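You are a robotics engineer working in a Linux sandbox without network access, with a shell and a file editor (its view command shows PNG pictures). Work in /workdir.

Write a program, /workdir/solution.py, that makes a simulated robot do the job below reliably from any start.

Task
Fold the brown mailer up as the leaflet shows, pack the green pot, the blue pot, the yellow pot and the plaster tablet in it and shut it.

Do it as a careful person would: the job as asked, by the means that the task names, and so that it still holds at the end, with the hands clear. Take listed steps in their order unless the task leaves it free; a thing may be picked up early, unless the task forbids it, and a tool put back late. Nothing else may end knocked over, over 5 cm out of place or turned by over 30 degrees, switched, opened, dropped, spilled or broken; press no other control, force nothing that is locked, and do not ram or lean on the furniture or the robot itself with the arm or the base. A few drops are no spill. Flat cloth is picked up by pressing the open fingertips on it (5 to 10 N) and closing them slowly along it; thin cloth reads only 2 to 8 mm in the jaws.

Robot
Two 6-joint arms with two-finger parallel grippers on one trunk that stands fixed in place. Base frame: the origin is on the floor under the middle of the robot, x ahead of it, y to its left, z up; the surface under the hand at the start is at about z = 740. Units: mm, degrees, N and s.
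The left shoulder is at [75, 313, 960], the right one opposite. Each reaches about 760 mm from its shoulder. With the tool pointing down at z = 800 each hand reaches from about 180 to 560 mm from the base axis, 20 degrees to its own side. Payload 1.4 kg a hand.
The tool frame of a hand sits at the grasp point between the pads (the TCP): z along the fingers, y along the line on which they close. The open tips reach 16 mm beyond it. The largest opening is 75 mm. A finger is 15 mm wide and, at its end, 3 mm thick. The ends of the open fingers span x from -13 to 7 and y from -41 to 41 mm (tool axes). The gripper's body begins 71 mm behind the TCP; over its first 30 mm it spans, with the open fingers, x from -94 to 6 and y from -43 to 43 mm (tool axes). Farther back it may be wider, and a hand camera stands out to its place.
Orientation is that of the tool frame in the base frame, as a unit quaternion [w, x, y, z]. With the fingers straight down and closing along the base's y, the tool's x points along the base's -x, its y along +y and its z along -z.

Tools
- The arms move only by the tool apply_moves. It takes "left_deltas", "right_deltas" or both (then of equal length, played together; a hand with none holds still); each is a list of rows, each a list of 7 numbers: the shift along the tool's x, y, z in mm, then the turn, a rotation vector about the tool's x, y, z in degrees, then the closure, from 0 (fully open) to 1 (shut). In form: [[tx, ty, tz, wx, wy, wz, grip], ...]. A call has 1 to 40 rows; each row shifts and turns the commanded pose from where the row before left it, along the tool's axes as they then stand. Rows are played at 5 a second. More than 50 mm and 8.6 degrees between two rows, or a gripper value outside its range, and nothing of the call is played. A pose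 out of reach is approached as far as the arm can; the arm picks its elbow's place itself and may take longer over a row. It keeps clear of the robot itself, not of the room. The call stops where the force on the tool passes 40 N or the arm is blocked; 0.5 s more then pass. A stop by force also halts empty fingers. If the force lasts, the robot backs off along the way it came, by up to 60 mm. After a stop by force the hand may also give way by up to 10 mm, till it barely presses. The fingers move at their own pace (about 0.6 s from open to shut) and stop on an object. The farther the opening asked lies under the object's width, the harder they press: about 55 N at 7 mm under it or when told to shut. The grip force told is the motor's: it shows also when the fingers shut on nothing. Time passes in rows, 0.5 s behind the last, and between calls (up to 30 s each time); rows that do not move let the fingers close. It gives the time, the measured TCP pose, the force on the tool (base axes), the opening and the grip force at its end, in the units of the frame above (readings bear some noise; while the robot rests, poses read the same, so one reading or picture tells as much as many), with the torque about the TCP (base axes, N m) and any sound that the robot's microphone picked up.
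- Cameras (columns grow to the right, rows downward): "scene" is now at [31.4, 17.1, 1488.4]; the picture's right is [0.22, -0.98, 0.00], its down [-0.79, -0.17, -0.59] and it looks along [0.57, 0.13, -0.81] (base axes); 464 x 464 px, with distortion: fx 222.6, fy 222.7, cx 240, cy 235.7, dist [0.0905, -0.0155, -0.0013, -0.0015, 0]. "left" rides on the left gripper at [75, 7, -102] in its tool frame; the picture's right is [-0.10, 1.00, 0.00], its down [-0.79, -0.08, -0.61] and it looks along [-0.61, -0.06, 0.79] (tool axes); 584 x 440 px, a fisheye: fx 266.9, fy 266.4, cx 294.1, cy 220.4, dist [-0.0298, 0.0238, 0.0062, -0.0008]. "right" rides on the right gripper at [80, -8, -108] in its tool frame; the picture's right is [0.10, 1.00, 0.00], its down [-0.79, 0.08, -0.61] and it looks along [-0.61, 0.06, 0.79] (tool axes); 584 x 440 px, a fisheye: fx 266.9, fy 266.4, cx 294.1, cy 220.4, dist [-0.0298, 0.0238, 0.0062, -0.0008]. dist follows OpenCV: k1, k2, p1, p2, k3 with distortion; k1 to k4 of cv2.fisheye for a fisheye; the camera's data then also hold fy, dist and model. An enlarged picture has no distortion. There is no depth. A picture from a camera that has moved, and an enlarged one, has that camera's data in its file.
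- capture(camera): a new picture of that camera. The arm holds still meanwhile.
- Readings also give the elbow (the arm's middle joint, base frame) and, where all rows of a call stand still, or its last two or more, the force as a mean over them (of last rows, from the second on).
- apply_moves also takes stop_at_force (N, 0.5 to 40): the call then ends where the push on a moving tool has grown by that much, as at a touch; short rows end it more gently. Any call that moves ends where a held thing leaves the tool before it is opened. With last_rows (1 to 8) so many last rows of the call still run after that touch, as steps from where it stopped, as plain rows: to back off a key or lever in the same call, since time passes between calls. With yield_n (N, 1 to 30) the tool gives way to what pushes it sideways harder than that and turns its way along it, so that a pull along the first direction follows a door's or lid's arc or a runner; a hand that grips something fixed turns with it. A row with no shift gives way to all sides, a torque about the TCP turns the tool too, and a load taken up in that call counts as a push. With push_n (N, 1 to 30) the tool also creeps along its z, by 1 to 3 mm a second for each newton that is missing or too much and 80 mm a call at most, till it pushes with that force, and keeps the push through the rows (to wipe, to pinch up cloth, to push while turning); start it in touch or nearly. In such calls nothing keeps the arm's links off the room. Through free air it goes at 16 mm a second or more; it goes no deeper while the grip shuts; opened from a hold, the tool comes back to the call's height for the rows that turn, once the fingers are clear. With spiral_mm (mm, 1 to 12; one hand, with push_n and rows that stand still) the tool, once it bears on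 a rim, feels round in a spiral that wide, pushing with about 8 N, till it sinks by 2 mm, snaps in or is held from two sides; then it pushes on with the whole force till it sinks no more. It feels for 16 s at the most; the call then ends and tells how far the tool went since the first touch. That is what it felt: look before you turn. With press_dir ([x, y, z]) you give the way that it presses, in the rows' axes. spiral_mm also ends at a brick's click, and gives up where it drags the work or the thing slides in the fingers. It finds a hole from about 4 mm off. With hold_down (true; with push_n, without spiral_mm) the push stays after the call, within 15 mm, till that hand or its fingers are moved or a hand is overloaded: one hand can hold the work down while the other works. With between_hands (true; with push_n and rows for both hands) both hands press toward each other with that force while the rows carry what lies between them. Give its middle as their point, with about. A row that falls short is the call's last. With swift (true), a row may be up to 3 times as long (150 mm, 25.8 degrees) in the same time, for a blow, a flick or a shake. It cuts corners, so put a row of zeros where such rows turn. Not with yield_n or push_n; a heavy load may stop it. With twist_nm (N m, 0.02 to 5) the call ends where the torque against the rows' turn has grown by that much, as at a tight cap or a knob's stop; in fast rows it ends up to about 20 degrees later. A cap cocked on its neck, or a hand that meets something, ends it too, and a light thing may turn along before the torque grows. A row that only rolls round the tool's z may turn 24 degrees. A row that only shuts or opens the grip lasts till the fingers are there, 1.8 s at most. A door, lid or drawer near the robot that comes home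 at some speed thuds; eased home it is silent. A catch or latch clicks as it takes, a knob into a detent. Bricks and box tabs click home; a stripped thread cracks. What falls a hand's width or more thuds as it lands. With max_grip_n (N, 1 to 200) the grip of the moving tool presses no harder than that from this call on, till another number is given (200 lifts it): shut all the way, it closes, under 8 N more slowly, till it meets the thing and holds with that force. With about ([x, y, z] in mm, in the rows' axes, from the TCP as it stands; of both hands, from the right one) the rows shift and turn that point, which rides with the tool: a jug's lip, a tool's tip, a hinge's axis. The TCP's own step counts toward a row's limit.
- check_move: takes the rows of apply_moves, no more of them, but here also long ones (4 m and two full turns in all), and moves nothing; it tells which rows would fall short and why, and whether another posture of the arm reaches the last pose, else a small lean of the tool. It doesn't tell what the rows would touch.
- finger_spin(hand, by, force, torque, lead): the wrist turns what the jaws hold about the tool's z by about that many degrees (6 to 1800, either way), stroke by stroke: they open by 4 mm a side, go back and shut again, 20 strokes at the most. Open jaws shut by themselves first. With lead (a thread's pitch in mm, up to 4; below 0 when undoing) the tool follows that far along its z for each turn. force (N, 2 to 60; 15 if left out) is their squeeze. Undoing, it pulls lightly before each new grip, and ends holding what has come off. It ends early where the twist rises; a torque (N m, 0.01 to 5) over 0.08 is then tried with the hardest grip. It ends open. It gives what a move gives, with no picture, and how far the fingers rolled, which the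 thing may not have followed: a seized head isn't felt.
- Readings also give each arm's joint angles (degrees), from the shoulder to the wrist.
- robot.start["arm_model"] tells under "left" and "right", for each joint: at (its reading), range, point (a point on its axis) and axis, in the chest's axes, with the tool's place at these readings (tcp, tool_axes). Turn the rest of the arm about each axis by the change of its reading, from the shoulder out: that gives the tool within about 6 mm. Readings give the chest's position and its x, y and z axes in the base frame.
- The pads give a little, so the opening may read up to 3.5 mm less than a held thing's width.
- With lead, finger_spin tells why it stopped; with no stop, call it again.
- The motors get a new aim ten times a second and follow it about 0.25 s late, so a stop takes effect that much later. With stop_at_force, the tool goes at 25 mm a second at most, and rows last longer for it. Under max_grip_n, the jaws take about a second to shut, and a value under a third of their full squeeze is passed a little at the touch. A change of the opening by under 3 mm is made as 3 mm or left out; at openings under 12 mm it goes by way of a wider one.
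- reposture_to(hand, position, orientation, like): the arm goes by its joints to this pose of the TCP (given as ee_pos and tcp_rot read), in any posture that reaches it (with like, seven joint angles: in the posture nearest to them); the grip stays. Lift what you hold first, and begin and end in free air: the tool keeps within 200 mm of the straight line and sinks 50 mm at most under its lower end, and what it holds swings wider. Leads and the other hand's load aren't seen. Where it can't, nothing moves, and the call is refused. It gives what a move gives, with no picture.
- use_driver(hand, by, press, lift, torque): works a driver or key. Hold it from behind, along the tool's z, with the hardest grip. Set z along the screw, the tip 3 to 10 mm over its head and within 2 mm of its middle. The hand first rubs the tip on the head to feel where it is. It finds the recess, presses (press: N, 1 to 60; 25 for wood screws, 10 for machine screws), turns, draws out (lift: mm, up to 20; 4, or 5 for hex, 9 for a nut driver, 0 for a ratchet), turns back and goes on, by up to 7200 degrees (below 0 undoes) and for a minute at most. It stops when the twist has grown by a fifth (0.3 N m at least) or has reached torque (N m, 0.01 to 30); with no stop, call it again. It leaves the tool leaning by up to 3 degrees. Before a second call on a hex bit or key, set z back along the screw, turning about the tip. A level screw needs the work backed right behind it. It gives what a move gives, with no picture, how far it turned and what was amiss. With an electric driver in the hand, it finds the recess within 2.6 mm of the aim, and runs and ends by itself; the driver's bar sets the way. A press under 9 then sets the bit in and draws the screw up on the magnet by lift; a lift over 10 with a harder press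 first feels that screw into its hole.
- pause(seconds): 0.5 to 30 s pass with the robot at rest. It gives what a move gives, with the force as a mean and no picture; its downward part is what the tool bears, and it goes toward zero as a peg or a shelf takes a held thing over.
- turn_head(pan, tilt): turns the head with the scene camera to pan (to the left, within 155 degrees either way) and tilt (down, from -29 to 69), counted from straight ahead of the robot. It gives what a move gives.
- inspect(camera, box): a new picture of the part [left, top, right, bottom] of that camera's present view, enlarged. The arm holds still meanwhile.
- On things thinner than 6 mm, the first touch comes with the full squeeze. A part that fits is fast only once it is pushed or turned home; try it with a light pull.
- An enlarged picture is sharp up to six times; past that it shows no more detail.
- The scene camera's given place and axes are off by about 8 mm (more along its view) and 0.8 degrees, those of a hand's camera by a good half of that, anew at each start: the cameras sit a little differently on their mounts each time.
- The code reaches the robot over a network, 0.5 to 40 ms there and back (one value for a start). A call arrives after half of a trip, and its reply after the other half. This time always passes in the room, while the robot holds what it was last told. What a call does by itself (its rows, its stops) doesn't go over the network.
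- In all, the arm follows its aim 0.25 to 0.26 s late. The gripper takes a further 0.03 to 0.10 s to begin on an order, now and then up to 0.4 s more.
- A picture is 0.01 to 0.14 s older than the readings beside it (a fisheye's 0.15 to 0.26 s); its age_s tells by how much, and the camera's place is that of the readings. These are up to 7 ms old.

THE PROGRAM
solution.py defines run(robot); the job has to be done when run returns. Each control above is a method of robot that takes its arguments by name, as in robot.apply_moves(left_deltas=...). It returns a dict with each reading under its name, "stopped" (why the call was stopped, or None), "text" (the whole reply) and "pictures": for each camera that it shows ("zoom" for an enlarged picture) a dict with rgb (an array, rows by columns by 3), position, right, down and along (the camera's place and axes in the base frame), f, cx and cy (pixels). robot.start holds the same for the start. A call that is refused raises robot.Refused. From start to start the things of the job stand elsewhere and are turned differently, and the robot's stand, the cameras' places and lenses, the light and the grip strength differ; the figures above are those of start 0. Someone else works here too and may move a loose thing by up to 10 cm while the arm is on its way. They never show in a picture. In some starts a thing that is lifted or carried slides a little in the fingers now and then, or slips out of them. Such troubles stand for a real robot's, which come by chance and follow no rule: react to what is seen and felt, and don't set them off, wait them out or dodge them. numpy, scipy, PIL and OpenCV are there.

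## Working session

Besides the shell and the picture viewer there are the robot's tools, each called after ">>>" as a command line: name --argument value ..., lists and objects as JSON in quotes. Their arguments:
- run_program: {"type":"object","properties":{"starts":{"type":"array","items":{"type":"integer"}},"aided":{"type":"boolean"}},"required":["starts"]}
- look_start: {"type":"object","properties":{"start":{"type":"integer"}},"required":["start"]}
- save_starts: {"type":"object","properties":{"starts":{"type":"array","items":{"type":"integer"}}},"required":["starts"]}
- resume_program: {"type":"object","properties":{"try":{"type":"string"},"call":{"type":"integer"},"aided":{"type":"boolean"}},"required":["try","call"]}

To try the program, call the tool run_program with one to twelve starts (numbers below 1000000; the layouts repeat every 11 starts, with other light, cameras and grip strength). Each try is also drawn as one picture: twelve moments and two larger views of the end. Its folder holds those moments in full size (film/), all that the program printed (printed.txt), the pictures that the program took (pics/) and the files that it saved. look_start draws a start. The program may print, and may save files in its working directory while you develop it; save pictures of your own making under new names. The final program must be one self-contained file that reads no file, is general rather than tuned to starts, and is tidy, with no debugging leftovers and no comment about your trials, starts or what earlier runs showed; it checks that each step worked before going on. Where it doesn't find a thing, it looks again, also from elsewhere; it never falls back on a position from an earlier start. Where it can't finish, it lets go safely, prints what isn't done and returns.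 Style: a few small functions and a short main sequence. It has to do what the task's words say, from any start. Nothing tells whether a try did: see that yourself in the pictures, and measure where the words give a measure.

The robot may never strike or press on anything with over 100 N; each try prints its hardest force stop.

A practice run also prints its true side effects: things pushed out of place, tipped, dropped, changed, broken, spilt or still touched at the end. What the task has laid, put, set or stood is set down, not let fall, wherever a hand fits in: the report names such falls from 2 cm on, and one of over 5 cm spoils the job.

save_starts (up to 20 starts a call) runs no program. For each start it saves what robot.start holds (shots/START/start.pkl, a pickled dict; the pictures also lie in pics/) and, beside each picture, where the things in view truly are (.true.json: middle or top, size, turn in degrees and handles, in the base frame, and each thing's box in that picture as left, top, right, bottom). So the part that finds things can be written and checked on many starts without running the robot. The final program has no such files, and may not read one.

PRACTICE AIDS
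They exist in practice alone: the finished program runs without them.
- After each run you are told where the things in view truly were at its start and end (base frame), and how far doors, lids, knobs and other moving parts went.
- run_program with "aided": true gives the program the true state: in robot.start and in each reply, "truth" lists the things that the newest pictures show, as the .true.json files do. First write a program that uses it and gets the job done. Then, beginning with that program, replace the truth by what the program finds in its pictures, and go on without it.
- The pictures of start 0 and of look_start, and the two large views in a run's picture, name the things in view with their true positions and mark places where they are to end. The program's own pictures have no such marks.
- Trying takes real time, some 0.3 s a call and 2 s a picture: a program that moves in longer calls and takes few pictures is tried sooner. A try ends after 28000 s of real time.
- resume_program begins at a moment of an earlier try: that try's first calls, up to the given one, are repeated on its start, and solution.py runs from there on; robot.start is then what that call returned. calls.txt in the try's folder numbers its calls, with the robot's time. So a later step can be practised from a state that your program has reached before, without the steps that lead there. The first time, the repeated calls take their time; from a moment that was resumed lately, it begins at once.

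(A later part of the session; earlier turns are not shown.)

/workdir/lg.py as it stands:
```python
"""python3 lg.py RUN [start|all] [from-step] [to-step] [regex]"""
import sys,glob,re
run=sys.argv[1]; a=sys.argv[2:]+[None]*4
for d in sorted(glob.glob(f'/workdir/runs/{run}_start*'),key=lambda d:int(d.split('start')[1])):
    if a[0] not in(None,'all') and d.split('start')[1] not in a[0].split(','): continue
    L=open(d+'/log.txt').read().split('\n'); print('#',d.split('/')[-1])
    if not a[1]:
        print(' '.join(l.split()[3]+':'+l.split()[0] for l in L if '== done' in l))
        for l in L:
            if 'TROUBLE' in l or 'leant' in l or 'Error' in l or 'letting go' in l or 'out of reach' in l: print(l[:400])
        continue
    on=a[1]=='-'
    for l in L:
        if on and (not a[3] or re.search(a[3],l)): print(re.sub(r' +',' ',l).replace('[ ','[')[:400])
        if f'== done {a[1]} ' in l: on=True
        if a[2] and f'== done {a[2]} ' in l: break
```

```bash
cd /workdir; cat src/d_arm.py src/f_move.py
```

```text
from c_see import *

# ---------------------------------------------------------------- the arms

JOINTS = [0, 1, 3, 4, 5, 6]
SPRING = vec(80, 80, 80, 10, 10, 10)          # N m / rad
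FRICTION = vec(.2, .7, .55, .48, .42, .3)     # degrees of lag


def reading_pose(reply, h):
    w, x, y, z = reply[h + '_tcp_rot']
    return Pose(reply[h + '_ee_pos'], Rotation.from_quat([x, y, z, w]).as_matrix())


def hand_spheres(pose, width):
    fingers = [(x, s * (width + t) / 2, z, t / 2 + 4) for s in (-1, 1)
               for z, back, t in ((13, -4, 3), (5, -11, 5), (-4, -18, 7), (-14, -28, 11), (-26, -45, 17), (-42, -80, 26), (-60, -94, 26))
               for x in np.arange(6 - t / 2, back, -max(t, 6))]
    body = [(x, y, -80, 26) for x in (-12, -45, -78) for y in (-38, 0, 38)] + [(-44, 0, -120, 44), (25, 0, -130, 18), (80, 0, -115, 32)]
    spheres = np.array(fingers + body)
    return np.c_[pose(spheres[:, :3]), spheres[:, 3]]


class Arm:
    """An arm's kinematics, and what the pictures tell of the errors of its joints and of its camera's mount."""

    def __init__(self, start, h):
        model, chest = start['arm_model'][h], vec(start['chest position'])
        self.zero, self.limits, self.points, self.axes = (np.array(model[k], float)[JOINTS] for k in ('at', 'range', 'point', 'axis'))
        self.points, self.axes = self.points + chest, unit(self.axes)
        self.tool = Pose(model['tcp'] + chest, Rotation.from_matrix(np.transpose(model['tool_axes'])).as_matrix())
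        self.told_mount = self.mount = reading_pose(start, h).inv() @ camera_pose(start['pictures'][h])
        self.error = np.zeros(6)

    def forward(self, q):
        """The tool's pose, and a point and the axis of each joint."""
        pose, points, axes = Pose(), [], []
        for p, axis, angle in zip(self.points, self.axes, q - self.zero):
            points.append(pose(p))
            axes.append(pose.Q @ axis)
            Q = turn(axis * angle)
            pose = pose @ Pose(p - Q @ p, Q)
        return pose @ self.tool, np.array(points), np.array(axes)

    def inverse(self, goal, q):
        """The joint angles near q that come closest to a pose, and by how many mm they miss it."""
        for _ in range(60):
            pose, points, axes = self.forward(q)
            miss = np.r_[goal.p - pose.p, 200 * cv2.Rodrigues(goal.Q @ pose.Q.T)[0].ravel()]
            if np.linalg.norm(miss) < .05:
                break
            J = np.c_[np.cross(axes, pose.p - points), 200 * axes].T
            step = np.degrees(np.linalg.solve(J.T @ J + 25 * np.eye(6), J.T @ miss))
            q = np.clip(q + step * min(1, 20 / np.abs(step).max()), *(self.limits + (1, -1)).T)
        return q, np.linalg.norm(miss)

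    def spheres(self, q, width):
        """Spheres that cover the hand, the links and the wrist's motor."""
        pose, points, axes = self.forward(q)
        links = [np.c_[np.linspace(points[i], points[i + 1], n), np.full(n, r)] for i, n, r in ((1, 7, 58), (2, 8, 52), (3, 3, 48), (4, 2, 44))]
        motor = points[4] + 25 * axes[4] * np.sign(axes[4] @ (points[4] - points[5]))
        return np.vstack([hand_spheres(pose, width), *links, (*motor, 38)])


def calibrate(arms, blank, sightings):
    """The errors of joints and camera mounts that best explain where the cameras saw the flat blank and the fingers.

    A sighting is (camera, joint angles, pose of the blank or fingers in that camera's frame, its covariance there, is it the fingers)."""
    camera_slack = vec(4, 4, 10, .6, .6, .6)
    slack = np.r_[30, 30, 5, 2 * camera_slack, np.tile(np.r_[1, 1, 1, 2, 2, 3, camera_slack], 2)]
    weights = [np.linalg.cholesky(np.linalg.inv(s[3] + np.diag(vec(1, 1, 1, .2, .2, .2) ** 2))).T for s in sightings]

    def unpack(x):
        x = x * slack
        own = {h: (d[:6], arms[h].told_mount @ nudge(d[6:])) for h, d in zip((L, R), x[9:].reshape(2, 12))}
        return blank.moved(vec(x[0], x[1], 0, 0, 0, x[2]), blank.p), nudge(x[3:9]), own

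    def misfit(x):
        place, head, own = unpack(x)
        parts = [x]
        for (camera, at, seen, _, fingers), weight in zip(sightings, weights):
            if camera == 'scene':
                due = (at @ head).inv() @ place
            else:
                error, mount = own[camera]
                due = mount.inv() if fingers else (arms[camera].forward(at + error)[0] @ mount).inv() @ place
            parts.append(weight @ due.minus(seen))
        return np.concatenate(parts)

    result = least_squares(misfit, np.zeros(len(slack)), loss='soft_l1', f_scale=3, max_nfev=12)
    place, head, own = unpack(result.x)
    for h, arm in arms.items():
        arm.error, arm.mount = own[h]
    return place, head, result


def sighting(camera, at, view, model, info):
    back = np.kron(np.eye(2), view.pose.Q.T)
    return camera, at, view.pose.inv() @ model.pose, back @ np.linalg.inv(info)[:6, :6] @ back.T, isinstance(model, Fingers)
from e_find import *

# ---------------------------------------------------------------- moving

class Trouble(Exception):
    """A step did not go as it should."""


def require(good, complaint):
    if not good:
        raise Trouble(complaint)


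Aim = namedtuple('Aim', 'pose width tip force')
NONE = np.zeros(3)
OPEN = 75
MOST_GIVE = 140                   # a command farther beyond the work counts as a blocked arm
SHOULDERS = 150, 880              # x and z of the front lower edge of the plate that bears the arms


def tool(z, x):
    """The tool's axes from the way the fingers point and the side that the camera is on."""
    x = unit(x - z * (x @ z))
    return np.array([x, np.cross(z, x), z]).T


def shifted(aim, shift):
    return aim._replace(pose=Pose(shift) @ aim.pose)


def fingertip(pose, width, finger):
    """The tip of the finger on a given side, or the middle between the two, in the tool's frame."""
    return vec(1, np.sign(pose[:, 1] @ finger) * width / 2, 16)


class Hand(Arm):
    """An arm in motion. Places on the mailer are written for the right hand; the left one mirrors them."""

    def __init__(self, rig, h):
        super().__init__(rig.reply, h)
        self.rig, self.h, self.mirror = rig, h, vec(SIGN[h], 1, 1)
        self.aim, self.sense = None, np.zeros(6)
        self.restart()

    def restart(self):
        self.command, self.goal = reading_pose(self.rig.reply, self.h), self.joints()

    def slacken(self):
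        """Makes the measured pose the commanded one."""
        self.restart()
        x, y, z, w = map(float, Rotation.from_matrix(self.command.Q).as_quat())
        with suppress(self.rig.robot.Refused):
            self.rig.note(self.rig.robot.reposture_to(hand=self.h, position=self.command.p.tolist(), orientation=[w, x, y, z],
                                                      like=self.rig.reply[self.h + '_joint angles']))

    def joints(self):
        return vec(self.rig.reply[self.h + '_joint angles'])[JOINTS] + self.error

    def pose(self):
        return self.forward(self.joints())[0]

    def width(self):
        return self.rig.reply[self.h + '_grip_width']

    def at(self, p, Q, width, force=NONE, finger=NONE, frame=None):
        """The aim that puts the fingertips at a place of the mailer's frame and pushes there with a force."""
        frame = frame or self.rig.mailer.pose
        Q = frame.Q @ (self.mirror[:, None] * Q * (1, SIGN[self.h], 1))
        tip = fingertip(Q, width, frame.Q @ (self.mirror * finger))
        return Aim(Pose(frame(self.mirror * p) - Q @ tip, Q), width, tip, frame.Q @ (self.mirror * force))

    def tip(self, frame=None):
        """Where the fingertip of the last aim is, in the mailer's frame."""
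        return self.mirror * (frame or self.rig.mailer.pose).inv()(self.pose()(self.aim.tip))

    def upright(self, p, lean, width):
        """The aim over a place in the room, leaning away from the shoulder."""
        away = heading(bearing(p - self.points[0]))
        Q = tool(turn(np.cross(away, Z) * lean) @ -Z, -away)
        return Aim(Pose(p - Q @ (1, 0, 16), Q), width, vec(1, 0, 16), NONE)

    def lean_to_reach(self, p):
        return max(0, (np.linalg.norm((p - self.points[0])[:2]) - 455) / 4.4)

    def facing(self, aim):
        return vec(bearing(aim.pose.p - self.points[0]), 30, 90, 45, 90, 0)

    def reaches(self, aim, elbow=15):
        """Whether the aim is in reach, with some room to spare, the elbow bent and the hand clear of the shoulders."""
        q, miss = self.inverse(aim.pose, self.facing(aim))
        hand = hand_spheres(aim.pose, aim.width)
        gap = np.hypot(np.maximum(0, hand[:, 0] - SHOULDERS[0]), np.maximum(0, SHOULDERS[1] - hand[:, 2])) - hand[:, 3]
        return miss < 1 and q[2] > elbow and (np.abs(q[:, None] - self.limits) > 7).all() and gap.min() > 28

    def solve(self, near, aim, leeway=10):
        q, miss = self.inverse(aim.pose, near)
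        require(miss < leeway, 'a place is out of reach')
        return q

    def target(self, aim, q):
        """The pose to command so that the soft joints come to rest at q, pushing as aimed."""
        _, points, axes = self.forward(q)
        self.sense = np.where(np.abs(q - self.goal) > .15, np.sign(q - self.goal), self.sense)
        levers = np.cross(axes, aim.pose(aim.tip) - points)
        give = levers @ aim.force / 1000 / SPRING
        self.aim, self.goal = aim, q
        q = q - self.error + np.degrees(give) / max(1, np.linalg.norm(give @ levers) / MOST_GIVE) + FRICTION * self.sense
        return self.forward(np.clip(q, *(self.limits + (.7, -.7)).T))[0]

    def rows_to(self, pose, step):
        return int(max(np.linalg.norm(pose.p - self.command.p) / step, np.linalg.norm(pose.minus(self.command)[3:]) / 8)) + 1

    def rows(self, pose, width, n):
        Q, shift = self.command.Q, (pose.p - self.command.p) / n
        spin = rotvec(Q.T @ pose.Q) / n
        self.command = pose
        return [[*map(float, np.r_[shift @ Q @ turn(spin * i), spin, np.clip(1 - width / OPEN, 0, 1)])] for i in range(n)]

    def go(self, *aims, step=15, **options):
        """Through the aims, in straight lines."""
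        self.rig.move({self: aims}, step, **options)

    def lag(self):
        """How far the fingertip is short of its aim."""
        return self.aim.pose(self.aim.tip) - self.pose()(self.aim.tip)

    def insist(self, *aims, beyond=NONE, step=12):
        """Through the aims one by one, aiming as far beyond each as the soft arm was short of the last. Gives that shift."""
        for aim in aims:
            self.go(shifted(aim, beyond), step=step)
            beyond = .2 * beyond + .8 * self.lag()
            beyond *= min(1, 30 / np.linalg.norm(beyond))
        return beyond

    def swing(self, q, width):
        """Aims that lead to a posture with all joints turning evenly, but high enough to clear the mailer and the things."""
        postures, card, floor = np.linspace(self.goal, q, int(np.abs(q - self.goal).max() / 5.5) + 2), self.rig.mailer.points(), TABLE + 110
        poses = [self.forward(a)[0] for a in postures]
        for a, pose in zip(postures, poses):
            spheres = self.spheres(a, max(width, self.width()))
            for rise in range(0, 160, 20):
                if (cdist(spheres[:, :3] + rise * Z, card).min(1) > spheres[:, 3] + 18).all():
                    break
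                floor = max(floor, pose.p[2] + rise + 20)
        return [Aim(Pose(max(0, floor - pose.p[2]) * Z) @ pose, width, vec(1, 0, 16), NONE) for pose in poses]

    def within_reach(self, aim):
        """The aim, with the wrist leaning towards the shoulder as far as it takes to reach it."""
        tip = aim.pose(aim.tip)
        axis = np.cross(heading(bearing(tip - self.points[0])), Z)
        leaning = (aim._replace(pose=aim.pose.moved(np.r_[NONE, lean * axis], tip)) for lean in range(0, 31, 5))
        return next(filter(self.reaches, leaning), aim)

    def travel(self, aim):
        aim = self.within_reach(aim)
        self.go(*self.swing(self.solve(self.facing(aim), aim), aim.width), aim, step=48, leeway=150)
        if np.linalg.norm(self.lag()) > 15:
            self.slacken()
            self.go(aim)

    def let_go(self, width, back=60, then=NONE):
        """Opens where it is, draws back along the fingers, and goes on by a shift in the mailer's frame."""
        pose, tip = Pose(self.pose().p, self.aim.pose.Q), self.aim.tip
        drawn = pose @ Pose((0, 0, -back))
        aims = [Aim(pose, self.aim.width, tip, NONE), *(Aim(p, width, tip, NONE) for p in (pose, pose, drawn))]
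        away = self.within_reach(shifted(aims[-1], self.rig.mailer.pose.Q @ (self.mirror * then)))
        self.go(*aims, away, step=22, leeway=150, max_grip_n=200)

    def home(self):
        aim = self.upright(vec(290, -400 * SIGN[self.h], TABLE + 200), 0, OPEN)
        if np.abs(self.command.minus(aim.pose)).max() > 20:
            self.travel(aim)

    def withdraw(self, back=80):
        """Leaves whatever it touches, along the fingers and upwards, and goes home."""
        self.slacken()
        self.aim = Aim(self.pose(), self.width(), vec(1, 0, 16), NONE)
        if self.pose().p[2] < TABLE + 205:
            self.let_go(min(OPEN, self.width() + 24), back, vec(0, 40 - back / 2, 120 - back))
        self.home()


class Rig:
    """The robot, and what it knows of the mailer."""

    def __init__(self, robot):
        self.robot, self.reply, self.clicks, self.tries = robot, robot.start, 0, 0
        self.hands = {h: Hand(self, h) for h in (L, R)}
        self.head, self.lens = Pose(), robot.start['pictures']['scene']
        self.mailer, self.holder, self.load, self.table, self.lid_bent = Mailer(Pose()), None, None, None, False

    def note(self, reply):
        self.reply = reply
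        self.clicks += 'click' in str(reply.get('heard'))

    def move(self, ways, step=15, slow=1, leeway=10, again=6, **options):
        """Takes one hand or both through their aims, by so many mm a row at most and so many rows an aim at least."""
        rows, ends = {hand.h + '_deltas': [] for hand in ways}, [0]
        postures = [list(accumulate(aims, partial(hand.solve, leeway=leeway), initial=hand.goal))[1:] for hand, aims in ways.items()]
        for aims, qs in zip(zip(*ways.values()), zip(*postures)):
            poses = [hand.target(aim, q) for hand, aim, q in zip(ways, aims, qs)]
            n = max(slow, *(hand.rows_to(pose, step) for hand, pose in zip(ways, poses)))
            ends.append(ends[-1] + n)
            for hand, aim, pose in zip(ways, aims, poses):
                rows[hand.h + '_deltas'] += hand.rows(pose, aim.width, n)
        for i in range(0, ends[-1], 40):
            self.note(self.robot.apply_moves(**{k: r[i:i + 40] for k, r in rows.items()}, **options))
            stop = self.reply['stopped'] or any('out of reach' in k for k in self.reply) and 'the arms were in each other\'s way'
            if stop:
                for hand in self.hands.values() if self.reply['stopped'] else ways:
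                    hand.restart() if self.reply['stopped'] else hand.slacken()
                # Springy card that gives way between wide jaws is taken for a thing that was lost.
                row = re.search(r'row (\d+) \((left|right).*left the tool', stop)
                require(row and again and not self.load and self.hands[row[2]].width() > 1, stop)
                for hand in self.hands.values():
                    if hand not in ways and hand.aim:
                        hand.go(hand.aim, leeway=150, again=0)
                done, wider = np.searchsorted(ends[1:], i + int(row[1])), 3 * (again < 5)
                rest = {hand: [aim._replace(width=aim.width + wider * (aim.width > 12)) for aim in aims[done:]] for hand, aims in ways.items()}
                return self.move(rest, step, slow, leeway, again - 1, **options)

    def wait(self, seconds):
        self.note(self.robot.pause(seconds=seconds))

    def view(self, picture, pose):
        spheres = np.vstack([hand.spheres(hand.joints(), hand.width()) for hand in self.hands.values()])
        return View(picture, pose, spheres[np.linalg.norm(spheres[:, :3] - pose.p, axis=1) > spheres[:, 3] + 8])

    def from_hand(self, hand):
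        time.sleep(.3)
        picture = self.robot.capture(camera=hand.h)['pictures'][hand.h]
        hand.seen_from = hand.inverse(camera_pose(picture) @ hand.told_mount.inv(), hand.joints() - hand.error)[0]
        return self.view(picture, hand.forward(hand.seen_from + hand.error)[0] @ hand.mount)

    def from_head(self, points=None):
        """The scene camera's view, or the part of it that holds the points, enlarged."""
        if points is None:
            picture = self.lens = self.robot.capture(camera='scene')['pictures']['scene']
        else:
            size = np.array(self.lens['rgb'].shape[1::-1])
            uv = project(self.lens, camera_pose(self.lens) @ self.head, points)
            half = np.clip((np.ptp(uv, axis=0) / size).max() / 2, 1 / 12, .5) * size
            middle = np.clip((uv.min(0) + uv.max(0)) / 2, half, size - half)
            picture = self.robot.inspect(camera='scene', box=[*map(float, np.r_[middle - half, middle + half])])['pictures']['zoom']
        return self.view(picture, camera_pose(picture) @ self.head)

    def look(self, hand=None, expect=None, doubt=None):
        """Finds the mailer anew. expect: hinges' likely angles; doubt: hinges' ranges to search."""
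        def settled(start):
            corners = start.pose(np.vstack(start.solids()))
            return settle([*views, self.from_head(corners + 45 * unit(corners - corners.mean(0)))], start, doubt or {})

        expected, views = self.mailer.folded(expect or {}), [self.from_hand(hand)] if hand else []
        mailer, quality = settled(expected)
        for enough, spread in ((.5, 50), (.3, 180)):
            if quality < enough:
                rough = find_mailer(self.from_head(), expected, expected.pose.p, 200, yaw_of(expected.pose) + np.arange(-spread, spread + 1, 5))
                mailer, quality = max((mailer, quality), settled(rough), key=lambda r: r[1])
        require(quality > .3, 'the mailer is not to be made out')
        self.mailer = mailer
        return mailer.angles
```

```bash
cd /workdir; sh slg.sh 093 70 walls earsR | head -80; cat slg.sh; cat dryall.sh; cat main_dev.py
```

```text
# 093_start70
python3 lg.py "$@" | sed -E 's/ [LR](fe|be|out|top|in)[0-9]+(\?|\/[0-9]+)?//g; s/ F[0-9]+(\?|\/[0-9]+)? / /; s/^[0-9]+@[0-9]+ //; s/^\. //' | cut -c1-120
for a in "$@"; do python3 dry2.py $a 2>&1 | cut -c1-180 | tail -8; done
import sys; sys.path.insert(0,'/workdir')
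import hook,traceback,random
from hook import *
FUZZ=0
KEYS='survey clear walls earsR side earsL rollR rollL green blue yellow tablet wing shut'.split()
MOVES=dict(walls=23,earsR=8,side=6,earsL=14,rollR=17,rollL=13,straight=11,green=10,blue=10,yellow=10,tablet=10,wing=10,shut=32)
def shots(rig):
    try: rig.from_head(grid(rig.mailer.pose.p,220,220).reshape(-1,3))
    except Exception: pass
LEFT=[0]; move2=Rig.move
def fuzzed(rig,ways,*a,**o):
    move2(rig,ways,*a,**o); LEFT[0]-=1
    if LEFT[0]==0:
        for h in ways: h.slacken()
        raise Trouble('INJECTED')
Rig.move=fuzzed
def run(robot):
    rig,done=begin(robot,True); fails=[]
    J.print=lambda *a:log('PRINT',str(a)[:200])
    rnd=random.Random(os.getcwd()+str(robot.start['left_ee_pos'])+str(robot.start['pictures']['scene']['position']) if not done else 0)
    for name,(what,step,hinges) in list(zip(KEYS,STEPS))[KEYS.index(done)+1 if done else 0:]:
        LEFT[0]=0
        if FUZZ and name in MOVES and (name=='shut' or rnd.random()<FUZZ): LEFT[0]=rnd.randint(12 if name=='shut' else 2,MOVES[name])
        def f(rig):
            if fails.count(name)>=3: raise SystemExit
            try: step(rig)
            except Trouble as e: LEFT[0]=0; fails.append(name); log('TROUBLE',name,str(e)[:90]); shots(rig); raise
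        try:
            if not attempt(rig,what,f,hinges): break
        except SystemExit: break
        except Exception: log(traceback.format_exc()); print(traceback.format_exc()[-400:]); break
        LEFT[0]=0; checkpoint(rig,name)
    else: print('all done')
    print('last',name,'fails',*fails)
```

```bash
cd /workdir; cat src/i_shut.py; cat hook.py
```

```text
from h_fold import *

# ---------------------------------------------------------------- packing and shutting

BERTHS = dict(zip(THINGS, ((50, 55), (9, 19), (-27, -15), (-61, -48))))      # where along the tray each is lowered, and slid to


def straighten(rig):
    """Slides the tray back to its place."""
    rig.look()
    work, hand = work_places(rig)[2], rig.hands[L if rig.mailer.pose.p[1] > -100 else R]
    off = rig.mailer.pose.minus(work)
    if np.abs(off[:2]).max() > 15 or abs(off[5]) > 4:
        hold_front(rig, hand, 30, 55)
        hand.insist(*(rig.holder.at(0, 87, 2, between(rig.mailer.pose, work, t)) for t in (.3, .6, .85, 1, 1)))
        rig.mailer, rig.holder.frame = Mailer(work, rig.mailer.angles), work
        release(rig, 87)
        rig.look()


def in_tray(rig, name):
    middle = rig.mailer.pose.p
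    score, thing = find_thing(rig.from_head(grid(middle, 130, 130).reshape(-1, 3)), name, middle, 110, shade=1)
    return score > .4 and (np.abs(rig.mailer.pose.inv()(thing.p)[:2]) < (90, 45)).all()


def put_in(rig, name):
    """Brings a thing round the lid's wing and lowers it into the tray, with the wrist leaning away from the lid.

    It passes over the wall with room to spare, as it may have slid down between the fingers."""
    hand, held = pick(rig, name, search(rig, [name])[name])
    side, (above, berth), way = SIGN[hand.h], BERTHS[name], rig.load.way
    start, yaw = rig.mailer.pose.inv()(way[0][0]), yaw_of(rig.mailer.pose) - side * 92

    def at(u, v, z):
        foot = rig.mailer.pose((u, v, z))
        aim = carrying(hand, held, foot, yaw)
        return aim._replace(pose=aim.pose.moved(np.r_[NONE, 8 * rig.mailer.pose.Q[:, 0]], foot))

    stops = [(rig.mailer.pose((side * 240, start[1], 0)), way[0][1]), (rig.mailer.pose((side * 235, -35, 0)), yaw)]
    for stop in stops if abs(start[0]) < 235 and start[1] > -10 else stops[1:]:
        carry(hand, held, *stop)
        way.append(stop)
    hand.go(at(side * 190, -25, 84), at(above, -6, 84), step=25)
    rig.look(hand)
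    require(hand.width() > 20, f'the {name} slipped out')
    beyond = hand.insist(at(above, 3, 70)) * (1, 1, 0)
    hand.go(*(shifted(at(above, 3, z), beyond) for z in (40, 22, 14)), step=9)
    beyond = hand.insist(at(berth, 3, 13), beyond=beyond, step=6) * (1, 1, 0)
    hand.go(*(shifted(at(berth, 3, z), beyond) for z in (12, 7, 2)), step=9)
    rig.load = None
    hand.let_go(hand.width() + 9, 0, vec(0, -6, 75))
    hand.go(shifted(hand.aim, rig.mailer.pose.Q @ (side * 200 - berth, -40, 20)), step=30, leeway=50)


def pack(rig, name):
    straighten(rig)
    if not in_tray(rig, name):
        put_in(rig, name)
        require(in_tray(rig, name), f'the {name} is not in the tray')


def flap_aim(hand, u, angle, width, back=0, press=0, hinge=(50, 147)):
    """Jaws on the tuck flap, which leans forward by an angle."""
    Q = wall_tool(90 - angle, 30)
    return hand.at(vec(u, *hinge) + 17 * slope(90 - angle) - back * Q[:, 2], Q, width, -press * Z)


def hold_lid(rig, hand, u):
    """Pinches the flap and stands the lid upright."""
    def at(width, back):
        angles = rig.mailer.angles
        angle = angles['back'] + angles['lid'] + angles['flap'] - 90
        Q = wall_tool(90 - np.clip(angle, back / 4, 70), 30)
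        return hand.at(rig.mailer.place('lid', u, 194.4) + 17 * slope(90 - angle) - back * wall_tool(90 - angle, 30)[:, 2], Q, width)

    rig.look()
    hand.travel(at(42, 70))
    rig.look(hand)
    hand.go(at(42, 65), at(42, 40), *(at(w, 0) for w in (42, 26, 15, 7, 0, 0)), step=20)
    require(1 < hand.width() < 5, 'the lid is not in the hand')
    flap = min(50, rig.mailer.angles['flap']) * (rig.mailer.angles['flap'] > 20)
    hand.go(flap_aim(hand, u, flap, 0), flap_aim(hand, u, flap, 0, press=6), step=8)
    rig.look(expect={'lid': 90 - rig.mailer.angles['back'], 'flap': flap})


def wing_aim(hand, u, v, width=45, force=NONE, z=98):
    """The place is that of the front finger."""
    return hand.at((u, v, z), end_tool(33, 8), width, vec(*force, 0)[:3], finger=-Y)


def pinch_wing(rig, hand):
    """A finger sweeps the wing round from behind, and the jaws press it flat against the lid."""
    hand.travel(wing_aim(hand, 195, 72, z=140))
    rig.look(hand)
    hand.go(wing_aim(hand, 155, 70, z=110), wing_aim(hand, 121, 67), step=20)
    hand.go(*(wing_aim(hand, u, v, 45, force) for u, v, *force in
              ((121, 40, 0, -2.5), (119, 27, -1, -2.5), (111, 19, -2.5, -1.5), (99, 17, -3, 0), (85, 20, -3, 1), (76, 26, -2, 2))), step=10)
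    beyond = hand.insist(wing_aim(hand, 74, 27, 36, (-2, 2))) @ rig.mailer.pose.Q[:, 0] * rig.mailer.pose.Q[:, 0]
    hand.go(*(shifted(wing_aim(hand, 74, v, w, (0, 0, -press)), beyond) for v, w, press in ((29, 26, 0), (34, 17, 0), (39, 8, 0), (39, 8, 4))), step=10)
    rig.mailer.angles[hand.h + ' wing'] = 165


def leave_wing(rig, hand):
    hand.go(*(wing_aim(hand, *stop) for stop in ((75, 35, 18), (77, 29, 30), (83, 21, 40), (108, 17))),
            wing_aim(hand, 143, 17, z=118), wing_aim(hand, 215, 10, z=150), step=20)
    rig.mailer.angles[hand.h + ' wing'] = 98


def fold_wing(rig, h):
    """Leaflet 6: one wing."""
    name, holder = h + ' wing', rig.hands[OTHER[h]]
    straighten(rig)
    hold_lid(rig, holder, 35)
    pinch_wing(rig, rig.hands[h])
    rig.wait(3)
    leave_wing(rig, rig.hands[h])
    holder.let_go(30, 60, vec(90, 0, 35))
    require(rig.look(doubt={name: (0, 130)})[name] > 83, f'the {name} does not stay in')


def lid_aim(hand, lid, flap, pitch, spare=2, press=0, r=33):
    """One finger is behind the lid and one on the flap, which they hold folded; pitch is the hand's, forward."""
    edge = vec(35, 48.5, 52.7) + 94 * slope(90 - lid)
    p, behind = edge + r * slope(90 - lid - flap) - 2.5 * slope(-lid - flap), slope(180 - lid)
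    width = (edge + 1.5 * behind - p) @ behind / (slope(180 - pitch) @ behind) + spare
    return hand.at(p, wall_tool(90 - pitch, 28), width, press * slope(-min(90, lid + flap)), finger=-Y)


def crease_flap(rig, hand):
    """Leaflet 6: bends the flap forward as far as the wrist goes, and lets go of it."""
    hand.go(*(flap_aim(hand, 45, a, 0, press=5, hinge=(50 + a / 25, 147)) for a in np.linspace(rig.mailer.angles['flap'], 74, 8)))
    rig.wait(3)
    hand.go(*(flap_aim(hand, 45, *stop) for stop in ((63, 0), (52, 0), (42, 0), (42, 22), (42, 22), (42, 22, 50), (42, 22, 80))), step=25)


def press_flap(rig, hand):
    """Presses the creased flap down level, with the other finger behind the lid. Gives how far beyond its aim the hand has to go."""
    hand.travel(shifted(lid_aim(hand, 0, 10, 0, 36), rig.mailer.pose.Q @ (25, 0, 40)))
    angles = rig.look(hand, {'flap': 50}, {'flap': (0, 80)})
    require(angles['flap'] > 25, 'the flap does not stay bent')
    lid = np.clip(angles['back'] + angles['lid'] - 89, 0, 10)
    hand.go(lid_aim(hand, lid, 10, 0, 36), lid_aim(hand, lid, 30, 0, 24), step=11)
    aims = [lid_aim(hand, max(lid + 1, flap / 16), flap, 0, spare, press, 35) for flap, spare, press in
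            ((50, 16, 1.5), (66, 10, 4), (80, 7, 5), (90, 4, 5), (96, 3, 5))]
    beyond = hand.insist(*aims) * Z
    hand.go(shifted(aims[-1], beyond + 4 * rig.mailer.pose.Q[:, 1]), step=6)
    return beyond


def soften_flap(rig, hand):
    """Folds the flap well beyond a right angle and lets it spring back: a stiff one cannot be set to an angle."""
    press_flap(rig, hand)
    for _ in range(12):
        if hand.tip()[2] > 122:
            hand.go(shifted(hand.aim, -4 * Z), step=5)
    rig.wait(2)
    hand.let_go(70, 0, 70 * Z)


def fold_flap(rig, hand):
    """Takes the flap between the fingers. With a smaller angle their press tips the lid forward, with a larger one the wing is trapped."""
    beyond = press_flap(rig, hand)
    for _ in range(10):
        short = 109.5 - rig.look(hand, {'flap': 106}, {'flap': (35, 135)})['flap']
        if abs(short) < 3.6:
            return beyond
        require(-9 < short < 30, 'the flap is not held as it should be')
        hand.go(shifted(hand.aim, np.clip(.6 * short, -6, 2.5) * (.5 * rig.mailer.pose.Q[:, 1] - Z)), step=5)
    raise Trouble('the flap does not follow the finger')


def lower_lid(rig, hand, beyond):
    """Leaflet 7: leads the flap in behind the front wall, then presses the lid home. The box may creep meanwhile."""
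    def felt():
        """The lid's angle as the rear finger tells it, and how far out that finger is."""
        _, v, z = rig.mailer.pose.inv()(hand.pose()(fingertip(hand.pose().Q, hand.width(), rig.mailer.pose.Q[:, 1]))) - (0, 48.5, 52.7)
        return np.degrees(np.arctan2(-v, z)), np.clip(np.hypot(v, z), 55, 72)

    def on_top(lid, press=0, pitch=0, width=70, r=68, rise=0):
        """The rear finger is on the outside of the lid."""
        p = vec(35, 48.5, 52.7 + rise) + r * slope(90 - lid) - 2 * slope(-lid)
        return hand.at(p, wall_tool(90 - pitch, 28), width, -press * Z, finger=Y)

    rig.lid_bent = True
    for stops in (((4, 116, 2), (10, 120, 8), (22, 120, 17), (35, 120, 26)), ((48, 120, 35), (56, 120, 41), (63, 120, 45), (69, 120, 47))):
        beyond = hand.insist(*(lid_aim(hand, *stop, press=4) for stop in stops), beyond=beyond)
        rig.look(hand, {'lid': stops[-1][0], 'flap': 115}, {'flap': (70, 135)})
        require(rig.mailer.pose.p[0] > rig.table.front + 28, 'the box slides')
    lid, r = felt()
    if lid < 64:
        hand.insist(*[on_top(69, 4, 47, hand.aim.width, r)] * 3, beyond=beyond)
        require(felt()[0] > 58, 'the lid does not come down')
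    hand.go(on_top(71, 4, 35, 37, (r + 68) / 2), on_top(74, 4, 20, 41), on_top(78, 4, 5, 50), step=10)
    hand.go(on_top(85, 5), on_top(92, 7), on_top(93, 10), step=6)
    rig.wait(5)
    hand.go(*(on_top(90, rise=rise) for rise in (0, 30, 100)))
    rig.mailer.angles.update({'lid': 91, 'flap': 90, 'left wing': 95, 'right wing': 95})


def reopen(rig):
    """Bends a lid that has not stayed shut upright again, by a finger under its flap, while the other hand holds the tray down."""
    left, right = rig.hands[L], rig.hands[R]

    def bear(u, z, press=0):
        return left.at((u, -2, z), wall_tool(90, 52), 66, -press * Z)

    def under(angle, u=74):
        _, v, z = vec(0, 48.5, 52.7) + 108 * slope(90 - angle)
        return side_aim(right, u, z, 50, 0, v=v)

    left.travel(bear(150, 105))
    rig.look(left, {'lid': 52, 'flap': 50})
    left.go(bear(110, 72), bear(98, 62), bear(97, 56), bear(97, 52, 16))
    right.travel(under(85, 160))
    right.go(under(85, 110), *map(under, range(85, -26, -10)), step=12, leeway=40)
    rig.wait(3)
    right.go(under(0), under(25), under(40), under(45, 160))
    left.let_go(66, 100)
    rig.lid_bent = rig.look(right, {'lid': 10, 'flap': 50}, {'lid': (-15, 60), 'flap': (10, 90)})['lid'] > 25
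    require(not rig.lid_bent, 'the lid does not open again')


def lid_is_shut(rig):
    """Seen from the side, no card may stand out over the box or in front of it."""
    hand = rig.hands[R]
    rig.hands[L].home()
    hand.travel(hand.at((190, -40, 130), wall_tool(90, 30), OPEN))
    rig.look(hand)
    view = rig.from_hand(hand)
    hand.home()
    lines = np.linspace((-92, -45, 66), (-92, 45, 66), 30), np.linspace((-60, -63, 14), (60, -63, 14), 30)
    return all((sample(view.brown, view.project(rig.mailer.pose(P))[None]) > .55).mean() < .15 for P in lines)


def shut(rig):
    """Leaflet 6 and 7: the left wing, the flap, and the lid."""
    left, right = rig.hands[L], rig.hands[R]
    if rig.lid_bent:
        if lid_is_shut(rig):
            return
        reopen(rig)
    if rig.tries:
        (straighten if rig.mailer.angles['right wing'] > 80 else partial(fold_wing, h=R))(rig)
    hold_lid(rig, right, 45)
    pinch_wing(rig, left)
    crease_flap(rig, right)
    soften_flap(rig, right)
    beyond = fold_flap(rig, right)
    leave_wing(rig, left)
    require(78 < rig.look(left, doubt={'left wing': (40, 160)})['left wing'] < 135, 'the left wing does not stand right')
    lower_lid(rig, right, beyond)
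    require(lid_is_shut(rig), 'the lid is not shut')
"""Development wrapper: logs truth beside estimates, saves states and the data of each look."""
import sys,pickle,glob,os,io,re; sys.path.insert(0,'/workdir/src')
import j_main as J, f_move as F, g_lay as G
from j_main import *
np.set_printoptions(precision=1,suppress=True,linewidth=220)
TN={n:'brown mailer '+{'front':'front wall','back':'back wall','flap':'tuck flap'}.get(n,n.replace('outer','outer wall').replace('inner','inner wall').replace('top','wall top').replace('wing','lid wing')) for n in HINGES}
short=lambda n:n.replace('left ','L').replace('right ','R').replace('front ear','fe').replace('back ear','be').replace('outer','out').replace('inner','in').replace('front','F').replace('back','B')
class Spy:
    def __init__(s,robot,n=0): s.r=robot; s.n=n; s.start=robot.start; s.Refused=robot.Refused; s.truth={}; s.t=robot.start['clock']
    def __getattr__(s,name):
        def f(**k):
            r=getattr(s.r,name)(**k); s.n+=name!='check_move'; s.t=r.get('clock',s.t)
            if name in('capture','inspect'): s.truth.update({t['name']:t for t in r.get('truth',[])})
            for k in r:
                if 'leant' in k or 'out of reach' in k or k=='heard': log('  !',k,str(r[k])[:110])
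            return r
        return f
LOG=[]; SPY=None; SAVE=True
def log(*a):
    s=io.StringIO(); print(f'{SPY.n}@{SPY.t:.0f}',*a,file=s); LOG.append(s.getvalue())
    with open('log.txt','a') as f: f.write(s.getvalue())
def truth_of(T):
    t=T.get('brown mailer'); return (on_table(*t['centre'][:2],t['yaw']) if t else None),{n:T[TN[n]]['now'] for n in HINGES if TN[n] in T and 'now' in T[TN[n]]}
look0,settle0=Rig.look,F.settle; VIEWS=[]
def settle1(views,m,doubt):
    r=settle0(views,m,doubt); VIEWS.append(([(v.lens,v.pose,v.spheres) for v in views],m,doubt,r)); return r
F.settle=settle1
def look1(rig,hand=None,expect=None,doubt=None):
    SPY.truth={}; VIEWS.clear()
    try: return look0(rig,hand,expect,doubt)
    finally:
        if VIEWS:
            m,q=max((v[3] for v in VIEWS),key=lambda r:r[1]); tp,ta=truth_of(SPY.truth)
            if SAVE: pickle.dump((VIEWS[0],tp,ta,getattr(rig,'gauge',None)),open(f'look{SPY.n:04d}.pkl','wb'))
            e=(getattr(rig,'gauge',Pose())@m.pose).minus(tp)[[0,1,5]] if tp else ''
            log('look',sys._getframe(1).f_code.co_name,hand.h[0] if hand else '-',f'q{q:.2f}'+'*'*(len(VIEWS)>1),np.round([*m.pose.p[:2],yaw_of(m.pose)]).astype(int),'err',e,' '.join(f'{short(n)}{a:.0f}'+(f'/{ta[n]:.0f}' if n in ta and abs(ta[n]-a)>3 else '' if n in ta else '?') for n,a in m.angles.items() if abs(a)>4 or abs(ta.get(n,0))>4))
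Rig.look=look1
SEEN={}
def changes(rig):
    ta=truth_of({t['name']:t for t in rig.reply.get('truth',[])})[1]; out=[]
    for n,a in ta.items():
        if abs(a-SEEN.get(n,0))>1.9: out.append(f'{short(n)}{a:.0f}'); SEEN[n]=a
    return ' '.join(out)
move0=Rig.move
def move1(rig,ways,*a,**o):
    f=sys._getframe(1)
    while f.f_code.co_name in('go','travel','move1','let_go','home','insist','move','fuzzed','<lambda>'): f=f.f_back
    try: move0(rig,ways,*a,**o)
    finally:
        for hand in ways:
            M=rig.mailer.pose; want=hand.mirror*M.inv()(hand.aim.pose(hand.aim.tip)); T={t['name']:t for t in rig.reply.get('truth',[])}
            log('  .',f.f_code.co_name,f.f_lineno,hand.h[0],np.round(want).astype(int),'off',np.round(hand.tip()-want).astype(int),f'w{hand.width():.1f}','F',round(np.linalg.norm(rig.reply[hand.h+'_ft_force'])),changes(rig),*(['idle',np.round(rig.hands[OTHER[hand.h]].tip()).astype(int)] if f.f_code.co_name in('roll_side',) else []))
Rig.move=move1
cal0=G.calibrate
def cal1(arms,blank,S):
    r=cal0(arms,blank,S); rig=arms[L].rig; tp=truth_of(SPY.truth)[0]
    if tp: rig.gauge=tp@r[0].inv()
    log('cal',len(S),round(r[2].cost),r[0].minus(tp)[[0,1,5]] if tp else '',r[1].p,*[(a.error,(a.told_mount.inv()@a.mount).p) for a in arms.values()]); return r
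G.calibrate=cal1
def checkpoint(rig,name):
    rig.wait(.5); r,rig.robot=rig.robot,None; rep=rig.reply; rig.reply={k:v for k,v in rep.items() if k!='pictures'}
    if SAVE: pickle.dump((rig,SPY.n,name),open(f'state_{name}.pkl','wb'))
    rig.robot=r; log('== done',name,time.strftime('%X'))
def begin(robot,resume=None):
    global SPY
    if robot.start['clock']>0 and resume:
        for f in sorted(glob.glob('/workdir/runs/*/state_*.pkl'))[::-1]:
            rig,n,name=pickle.load(open(f,'rb'))
            if abs(rig.reply['clock']-robot.start['clock'])<.25 and np.allclose(rig.reply['left_ee_pos'],robot.start['left_ee_pos'],atol=1.5):
                SPY=rig.robot=Spy(robot,n); log('resumed',f); return rig,name
        raise SystemExit('no state')
    SPY=Spy(robot); return Rig(SPY),None

import i_shut as I
shut0=I.lid_is_shut
def shut1(rig):
    r=shut0(rig); log('SHUT?',r); return r
I.lid_is_shut=shut1
```

```bash
cd /workdir; ls runs | tail -15; cat runs/093_start70/log.txt | cut -c1-150 | sed -E 's/ [LR](fe|be|out|top|in)[0-9]+(\?|\/[0-9]+)?//g' | grep -n "" | sed -n '/== done clear/,$p' | grep -v "\. slide" | head -90
```

```text
091_start63
091_start64
091_start65
092_start56
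093_start66
093_start67
093_start68
093_start69
093_start70
093_start71
093_start72
093_start73
093_start74
093_start75
093_start76
33:61@107 == done clear 20:02:54
34:62@107 look raise_walls - q0.98 [ 489   74 -117] err [-0.3 -0.1  0.1] 
35:63@107 look lay_square - q0.98 [ 489   74 -117] err [-0.3 -0.1  0. ] 
42:68@118 look follows - q0.97 [ 489   74 -117] err [-0.3 -0.1  0.1] 
45:70@120 look follows - q0.97 [ 492   71 -115] err [-0.5  0.1  0.5] 
48:72@121 look follows - q0.97 [ 493   71 -114] err [-1.  -0.7  1.1] 
51:74@121 look follows - q0.96 [ 493   69 -114] err [-1.1 -0.3  0.4] 
56:77@124 look lay_square - q0.96 [ 493   68 -114] err [-0.1 -0.4  0.5] 
63:82@130 look follows - q0.98 [ 491   71 -114] err [-0.6 -0.   0.5] 
66:84@131 look follows - q0.98 [ 495   66 -112] err [-0.4  0.1  0.7] 
69:86@132 look follows - q0.98 [ 501   57 -109] err [-0.2 -0.7  0.1] 
72:88@133 look follows - q0.98 [ 502   56 -109] err [-0.8  0.2  0.8] 
77:91@135 look lay_square - q0.98 [ 502   55 -109] err [ 0.2 -0.3  0.8] 
78:92@137   . lift_front 107 r [42 88 70] off [-2 -2  2] w0.0 F 4 
79:93@140   . lift_front 108 r [42 88  3] off [ 1 -3 -3] w0.0 F 20 
80:94@143   . get_under 81 l [  42 -116   45] off [ 1 -1 -1] w63.6 F 3 
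81:96@143 look get_under l q0.92 [ 501   55 -109] err [-1.4 -1.6  0.4] 
82:97@145   . get_under 83 l [  42 -111   -1] off [0 0 4] w63.6 F 7 
83:98@148   . get_under 85 l [  42 -100    3] off [0 2 1] w64.0 F 15 
84:99@155   . get_under 89 l [ 42 -95  31] off [ 8 48 35] w63.6 F 5 
85:100@156   . get_under 93 l [ 42 -95  56] off [2 5 3] w63.6 F 5 
86:101@159   . get_under 81 l [  42 -116   45] off [1 1 0] w63.6 F 3 
87:103@159 look get_under l q0.95 [ 508   56 -111] err [-0.5 -1.  -0. ] 
88:104@161   . get_under 83 l [  42 -111   -1] off [-2  4  4] w63.6 F 6 
89:105@164   . get_under 85 l [  42 -100    3] off [-2  1  1] w64.2 F 7 
90:106@170   . get_under 89 l [ 42 -97  31] off [ 5 16  8] w64.0 F 4 F4 B14
91:107@172   . lift_front 111 r [42 88  3] off [-9  2  8] w0.0 F 1 F1 B0
92:107@172 TROUBLE walls stopped in row 4 (right hand): the arm was blocked (hand on something outside); the comman
93:108@172 PRINT ('raising the front and back walls: stopped in row 4 (right hand): the arm was blocked (hand on something outside); the commanded pose i
94:112@177   . withdraw 179 l [  85 -107  149] off [0 1 1] w74.6 F 5 
95:113@182   . withdraw 180 l [ 240 -329  199] off [0 0 4] w74.6 F 4 
96:115@186   . withdraw 179 r [ 86  79 113] off [ 1 -1 -4] w24.0 F 5 
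97:116@190   . withdraw 180 r [504 -37 200] off [0 0 0] w75.0 F 3 
98:117@190 look measure_anew - q0.98 [ 524   66 -116] err [-0.9 -0.   0.7] 
99:118@190 look raise_walls - q0.98 [ 524   66 -116] err [-1.  -0.   0.7] 
100:119@190 look lay_square - q0.98 [ 524   66 -116] err [-1.   0.   0.7] 
107:124@201 look follows - q0.99 [ 524   66 -116] err [-0.8  0.2  0.8] 
110:126@202 look follows - q0.99 [ 518   65 -113] err [-0.5  0.2  0.4] 
113:128@203 look follows - q0.99 [ 511   68 -109] err [-0.2 -0.   0.2] 
116:130@204 look follows - q0.99 [ 501   72 -105] err [-0.2 -0.6  0.3] 
121:133@207 look lay_square - q0.99 [ 491   73 -101] err [-0.9 -0.4  0.4] 
122:134@209   . lift_front 107 r [42 88 70] off [0 1 2] w0.0 F 11 
123:135@212   . lift_front 108 r [42 88  3] off [-3  0  6] w0.0 F 4 
124:135@212 TROUBLE walls stopped in row 11 (right hand): the arm was blocked (hand on something outside); the comma
125:136@212 PRINT ('raising the front and back walls: stopped in row 11 (right hand): the arm was blocked (hand on something outside); the commanded pose 
126:140@217   . withdraw 179 l [126  31 173] off [ 2  0 -1] w24.0 F 9 
127:141@220   . withdraw 180 l [ 282 -260  200] off [-1 -1  0] w75.0 F 7 
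128:143@224   . withdraw 179 r [ 91  75 110] off [ 1 -2 -5] w24.0 F 4 
129:144@229   . withdraw 180 r [ 503 -107  200] off [ 0 -1  0] w74.6 F 4 
130:145@229 look measure_anew - q0.98 [ 494   72 -101] err [-1.2 -0.1  0.8] 
131:146@229 look raise_walls - q0.98 [ 494   72 -101] err [-1.4 -0.1  0.8] 
132:147@229 look lay_square - q0.98 [ 494   72 -101] err [-1.4 -0.1  0.8] 
133:148@235   . lift_front 107 r [42 88 70] off [-1  0  1] w0.0 F 3 
134:149@238   . lift_front 108 r [42 88  3] off [ 0 -3 -3] w0.0 F 22 
135:150@244   . get_under 81 l [  42 -116   45] off [ 1 -1 -2] w64.0 F 6 
136:152@244 look get_under l q0.97 [ 494   71 -101] err [-1.4 -0.7  0.5] 
137:153@246   . get_under 83 l [  42 -111   -1] off [-1 -2  3] w64.0 F 9 
138:154@248   . get_under 85 l [  42 -100    2] off [-2  1  1] w64.4 F 11 
139:155@254   . get_under 89 l [ 42 -97  31] off [ 3 13  7] w64.2 F 6 F4 B14
140:156@256   . lift_front 111 r [42 88  3] off [-7  2  8] w0.0 F 4 F1 B0
141:156@256 TROUBLE walls stopped in row 4 (right hand): the arm was blocked (hand on something outside); the comman
142:157@256 PRINT ('raising the front and back walls: stopped in row 4 (right hand): the arm was blocked (hand on something outside); the commanded pose i
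143:161@261   . withdraw 179 l [  84 -109  149] off [0 0 1] w75.0 F 4 
144:162@268   . withdraw 180 l [ 284 -263  199] off [-1  0 -2] w75.0 F 4 
145:164@272   . withdraw 179 r [ 88  75 110] off [ 1 -1 -4] w24.0 F 3 
146:165@277   . withdraw 180 r [ 501 -112  198] off [ 0 -1  0] w74.8 F 5 
147:166@277 look measure_anew - q0.98 [ 505   81 -104] err [-0.5 -0.2  0.4] 
```

```bash
cd /workdir; for s in 66 67 68 69 70 71 72 73 74 75 76; do echo == $s; grep -E "lift_front|get_under|lay_square" runs/093_start$s/log.txt | cut -c1-130 | sed -E 's/^[0-9]+@[0-9]+ +//' | awk '/lay_square/{l=$0;next} {if(l){print l;l=""}; print}' | head -8; done
```

```text
== 66
look lay_square - q0.98 [ 401   44 -106] err [0.3 0.5 0.1] 
. lift_front 107 r [42 88 70] off [-2  2  2] w0.0 F 8 
. lift_front 108 r [42 88  3] off [ 2  1 -2] w0.0 F 24 
. get_under 81 l [  42 -116   45] off [ 1 -1  0] w64.3 F 4 
look get_under l q0.90 [ 401   43 -106] err [ 0.1 -1.2 -0.1] 
. get_under 83 l [  42 -111   -1] off [-1 -1  3] w64.1 F 9 
. get_under 85 l [  42 -100    2] off [-1  1  1] w64.8 F 7 
. get_under 89 l [ 42 -97  31] off [ 3 10  6] w64.6 F 4 F4 B13
== 67
look lay_square - q0.98 [ 435   48 -106] err [-0.1  0.5 -0.3] 
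. lift_front 107 r [42 88 70] off [0 3 1] w0.0 F 4 
. lift_front 108 r [42 88  3] off [ 6  0 -4] w0.0 F 23 
. get_under 81 l [  42 -116   45] off [-1 -2 -4] w63.7 F 6 
look get_under l q0.97 [ 436   48 -107] err [ 0.9  0.5 -0.5] 
. get_under 83 l [  42 -111   -1] off [0 0 2] w63.7 F 9 
. get_under 85 l [  42 -100    1] off [-2  2  1] w64.4 F 8 
. get_under 89 l [ 42 -96  30] off [ 5 49 35] w63.7 F 4 
== 68
look lay_square - q0.98 [ 400   40 -107] err [ 0.3 -0.5  0.4] 
. lift_front 107 r [42 88 70] off [1 1 1] w0.0 F 4 
. lift_front 108 r [42 88  3] off [ 3  0 -2] w0.0 F 24 
. get_under 81 l [  42 -116   45] off [ 0 -1 -2] w64.2 F 3 
look get_under l q0.91 [ 400   39 -107] err [ 0.3 -1.9  0.1] 
. get_under 83 l [  42 -111   -1] off [ 0 -2  3] w63.9 F 9 
. get_under 85 l [  42 -100    2] off [-1  1  1] w64.5 F 11 
. get_under 89 l [ 42 -97  30] off [ 2 10  6] w64.5 F 5 F4 B13
== 69
look lay_square - q0.97 [ 440   43 -109] err [-0.   0.7  0.1] 
. lift_front 107 r [42 88 70] off [ 1  1 -1] w0.0 F 3 
. lift_front 108 r [42 88  3] off [ 1  0 -3] w0.0 F 22 
. get_under 81 l [  42 -116   45] off [ 2 -2 -1] w63.8 F 2 
look get_under l q0.89 [ 439   42 -109] err [-1.5 -0.7 -0.1] 
. get_under 83 l [  42 -111   -1] off [ 0 -3  4] w63.8 F 9 
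. get_under 85 l [  42 -100    3] off [1 1 1] w64.3 F 14 
. get_under 89 l [ 42 -97  31] off [5 8 2] w64.2 F 3 F4 B11
== 70
look lay_square - q0.98 [ 502   55 -109] err [ 0.2 -0.3  0.8] 
. lift_front 107 r [42 88 70] off [-2 -2  2] w0.0 F 4 
. lift_front 108 r [42 88  3] off [ 1 -3 -3] w0.0 F 20 
. get_under 81 l [  42 -116   45] off [ 1 -1 -1] w63.6 F 3 
look get_under l q0.92 [ 501   55 -109] err [-1.4 -1.6  0.4] 
. get_under 83 l [  42 -111   -1] off [0 0 4] w63.6 F 7 
. get_under 85 l [  42 -100    3] off [0 2 1] w64.0 F 15 
. get_under 89 l [ 42 -95  31] off [ 8 48 35] w63.6 F 5 
== 71
look lay_square - q0.98 [ 402   14 -110] err [-0.4  0.4  0.8] 
. lift_front 107 r [42 88 70] off [0 0 0] w0.0 F 1 
. lift_front 108 r [42 88  3] off [ 1 -1 -2] w0.0 F 25 
. get_under 81 l [  42 -116   45] off [ 2 -2 -1] w64.1 F 3 
look get_under l q0.82 [ 401   11 -110] err [-0.7 -2.2  0.5] 
. get_under 83 l [  42 -111   -1] off [ 3 -4 -7] w64.1 F 3 
. get_under 85 l [  42 -100   -8] off [-1  1 -4] w64.7 F 11 
. get_under 89 l [ 42 -97  20] off [-1 33 23] w64.1 F 3 F5 B21
== 72
look lay_square - q0.98 [ 397   17 -102] err [-0.1  0.8 -0. ] 
. lift_front 107 r [42 88 70] off [ 0 -1  0] w0.0 F 3 
. lift_front 108 r [42 88  3] off [3 0 0] w0.0 F 26 
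. get_under 81 l [  42 -116   45] off [-1 -2 -1] w63.8 F 4 
look get_under l q0.83 [ 397   14 -103] err [-0.3 -2.5 -0.1] 
. get_under 83 l [  42 -111   -1] off [-2 -1  4] w63.8 F 8 
. get_under 85 l [  42 -100    3] off [0 2 1] w64.3 F 12 
. get_under 89 l [ 42 -96  32] off [-2 43 33] w63.8 F 7 
== 73
look lay_square - q0.97 [ 440   15 -110] err [-0.8 -0.7 -0.5] 
. lift_front 107 r [42 88 70] off [1 1 1] w0.0 F 4 
. lift_front 108 r [42 88  3] off [ 3  0 -3] w0.0 F 24 
. get_under 81 l [  42 -116   45] off [-1 -1 -1] w64.0 F 2 
look get_under l q0.94 [ 439   14 -111] err [-1.6 -1.4 -0.8] 
. get_under 83 l [  42 -111   -1] off [-1 -2  3] w63.7 F 7 
. get_under 85 l [  42 -100    2] off [0 1 2] w64.5 F 13 
. get_under 89 l [ 42 -97  31] off [ 3 48 37] w64.0 F 6 
== 74
look lay_square - q0.97 [ 399   39 -106] err [-0.1 -0.2 -0.4] 
. lift_front 107 r [42 88 70] off [ 0 -1  2] w0.0 F 2 
. lift_front 108 r [42 88  3] off [ 2 -3 -2] w0.0 F 25 
. get_under 81 l [  42 -116   45] off [-2  1  1] w64.2 F 2 
look get_under l q0.82 [ 399   36 -107] err [ 0.2 -3.2 -0.6] 
. get_under 83 l [  42 -111   -1] off [-1 -2  3] w64.1 F 7 
. get_under 85 l [  42 -100    2] off [0 1 1] w64.7 F 13 
. get_under 89 l [ 42 -97  31] off [ 1 48 37] w64.2 F 4 
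== 75
look lay_square - q0.99 [ 400   43 -104] err [ 0.8 -0.6  0.1] 
. lift_front 107 r [42 88 70] off [ 2 -1  0] w0.0 F 2 
. lift_front 108 r [42 88  3] off [ 3  1 -2] w0.0 F 24 
. get_under 81 l [  42 -116   45] off [ 1 -1 -2] w64.0 F 3 
look get_under l q0.89 [ 399   41 -104] err [ 0.2 -2.4  0. ] 
. get_under 83 l [  42 -111   -1] off [ 1 -2  4] w63.7 F 11 
. get_under 85 l [  42 -100    3] off [1 1 2] w64.3 F 13 
. get_under 89 l [ 42 -97  31] off [-1 45 35] w64.0 F 4 
== 76
look lay_square - q0.98 [ 397   14 -102] err [-0.5  0.6  0.3] 
. lift_front 107 r [42 88 70] off [-1 -1  0] w0.0 F 6 
. lift_front 108 r [42 88  3] off [ 1 -2 -1] w0.0 F 25 
. get_under 81 l [  42 -116   45] off [ 1  0 -1] w64.2 F 4 
look get_under l q0.95 [ 396   13 -102] err [-1.1  0.   0.3] 
. get_under 83 l [  42 -111   -1] off [ 0 -2  4] w64.2 F 9 
. get_under 85 l [  42 -100    3] off [1 1 1] w64.8 F 13 
. get_under 89 l [ 42 -97  32] off [-2 42 32] w64.2 F 4 
```

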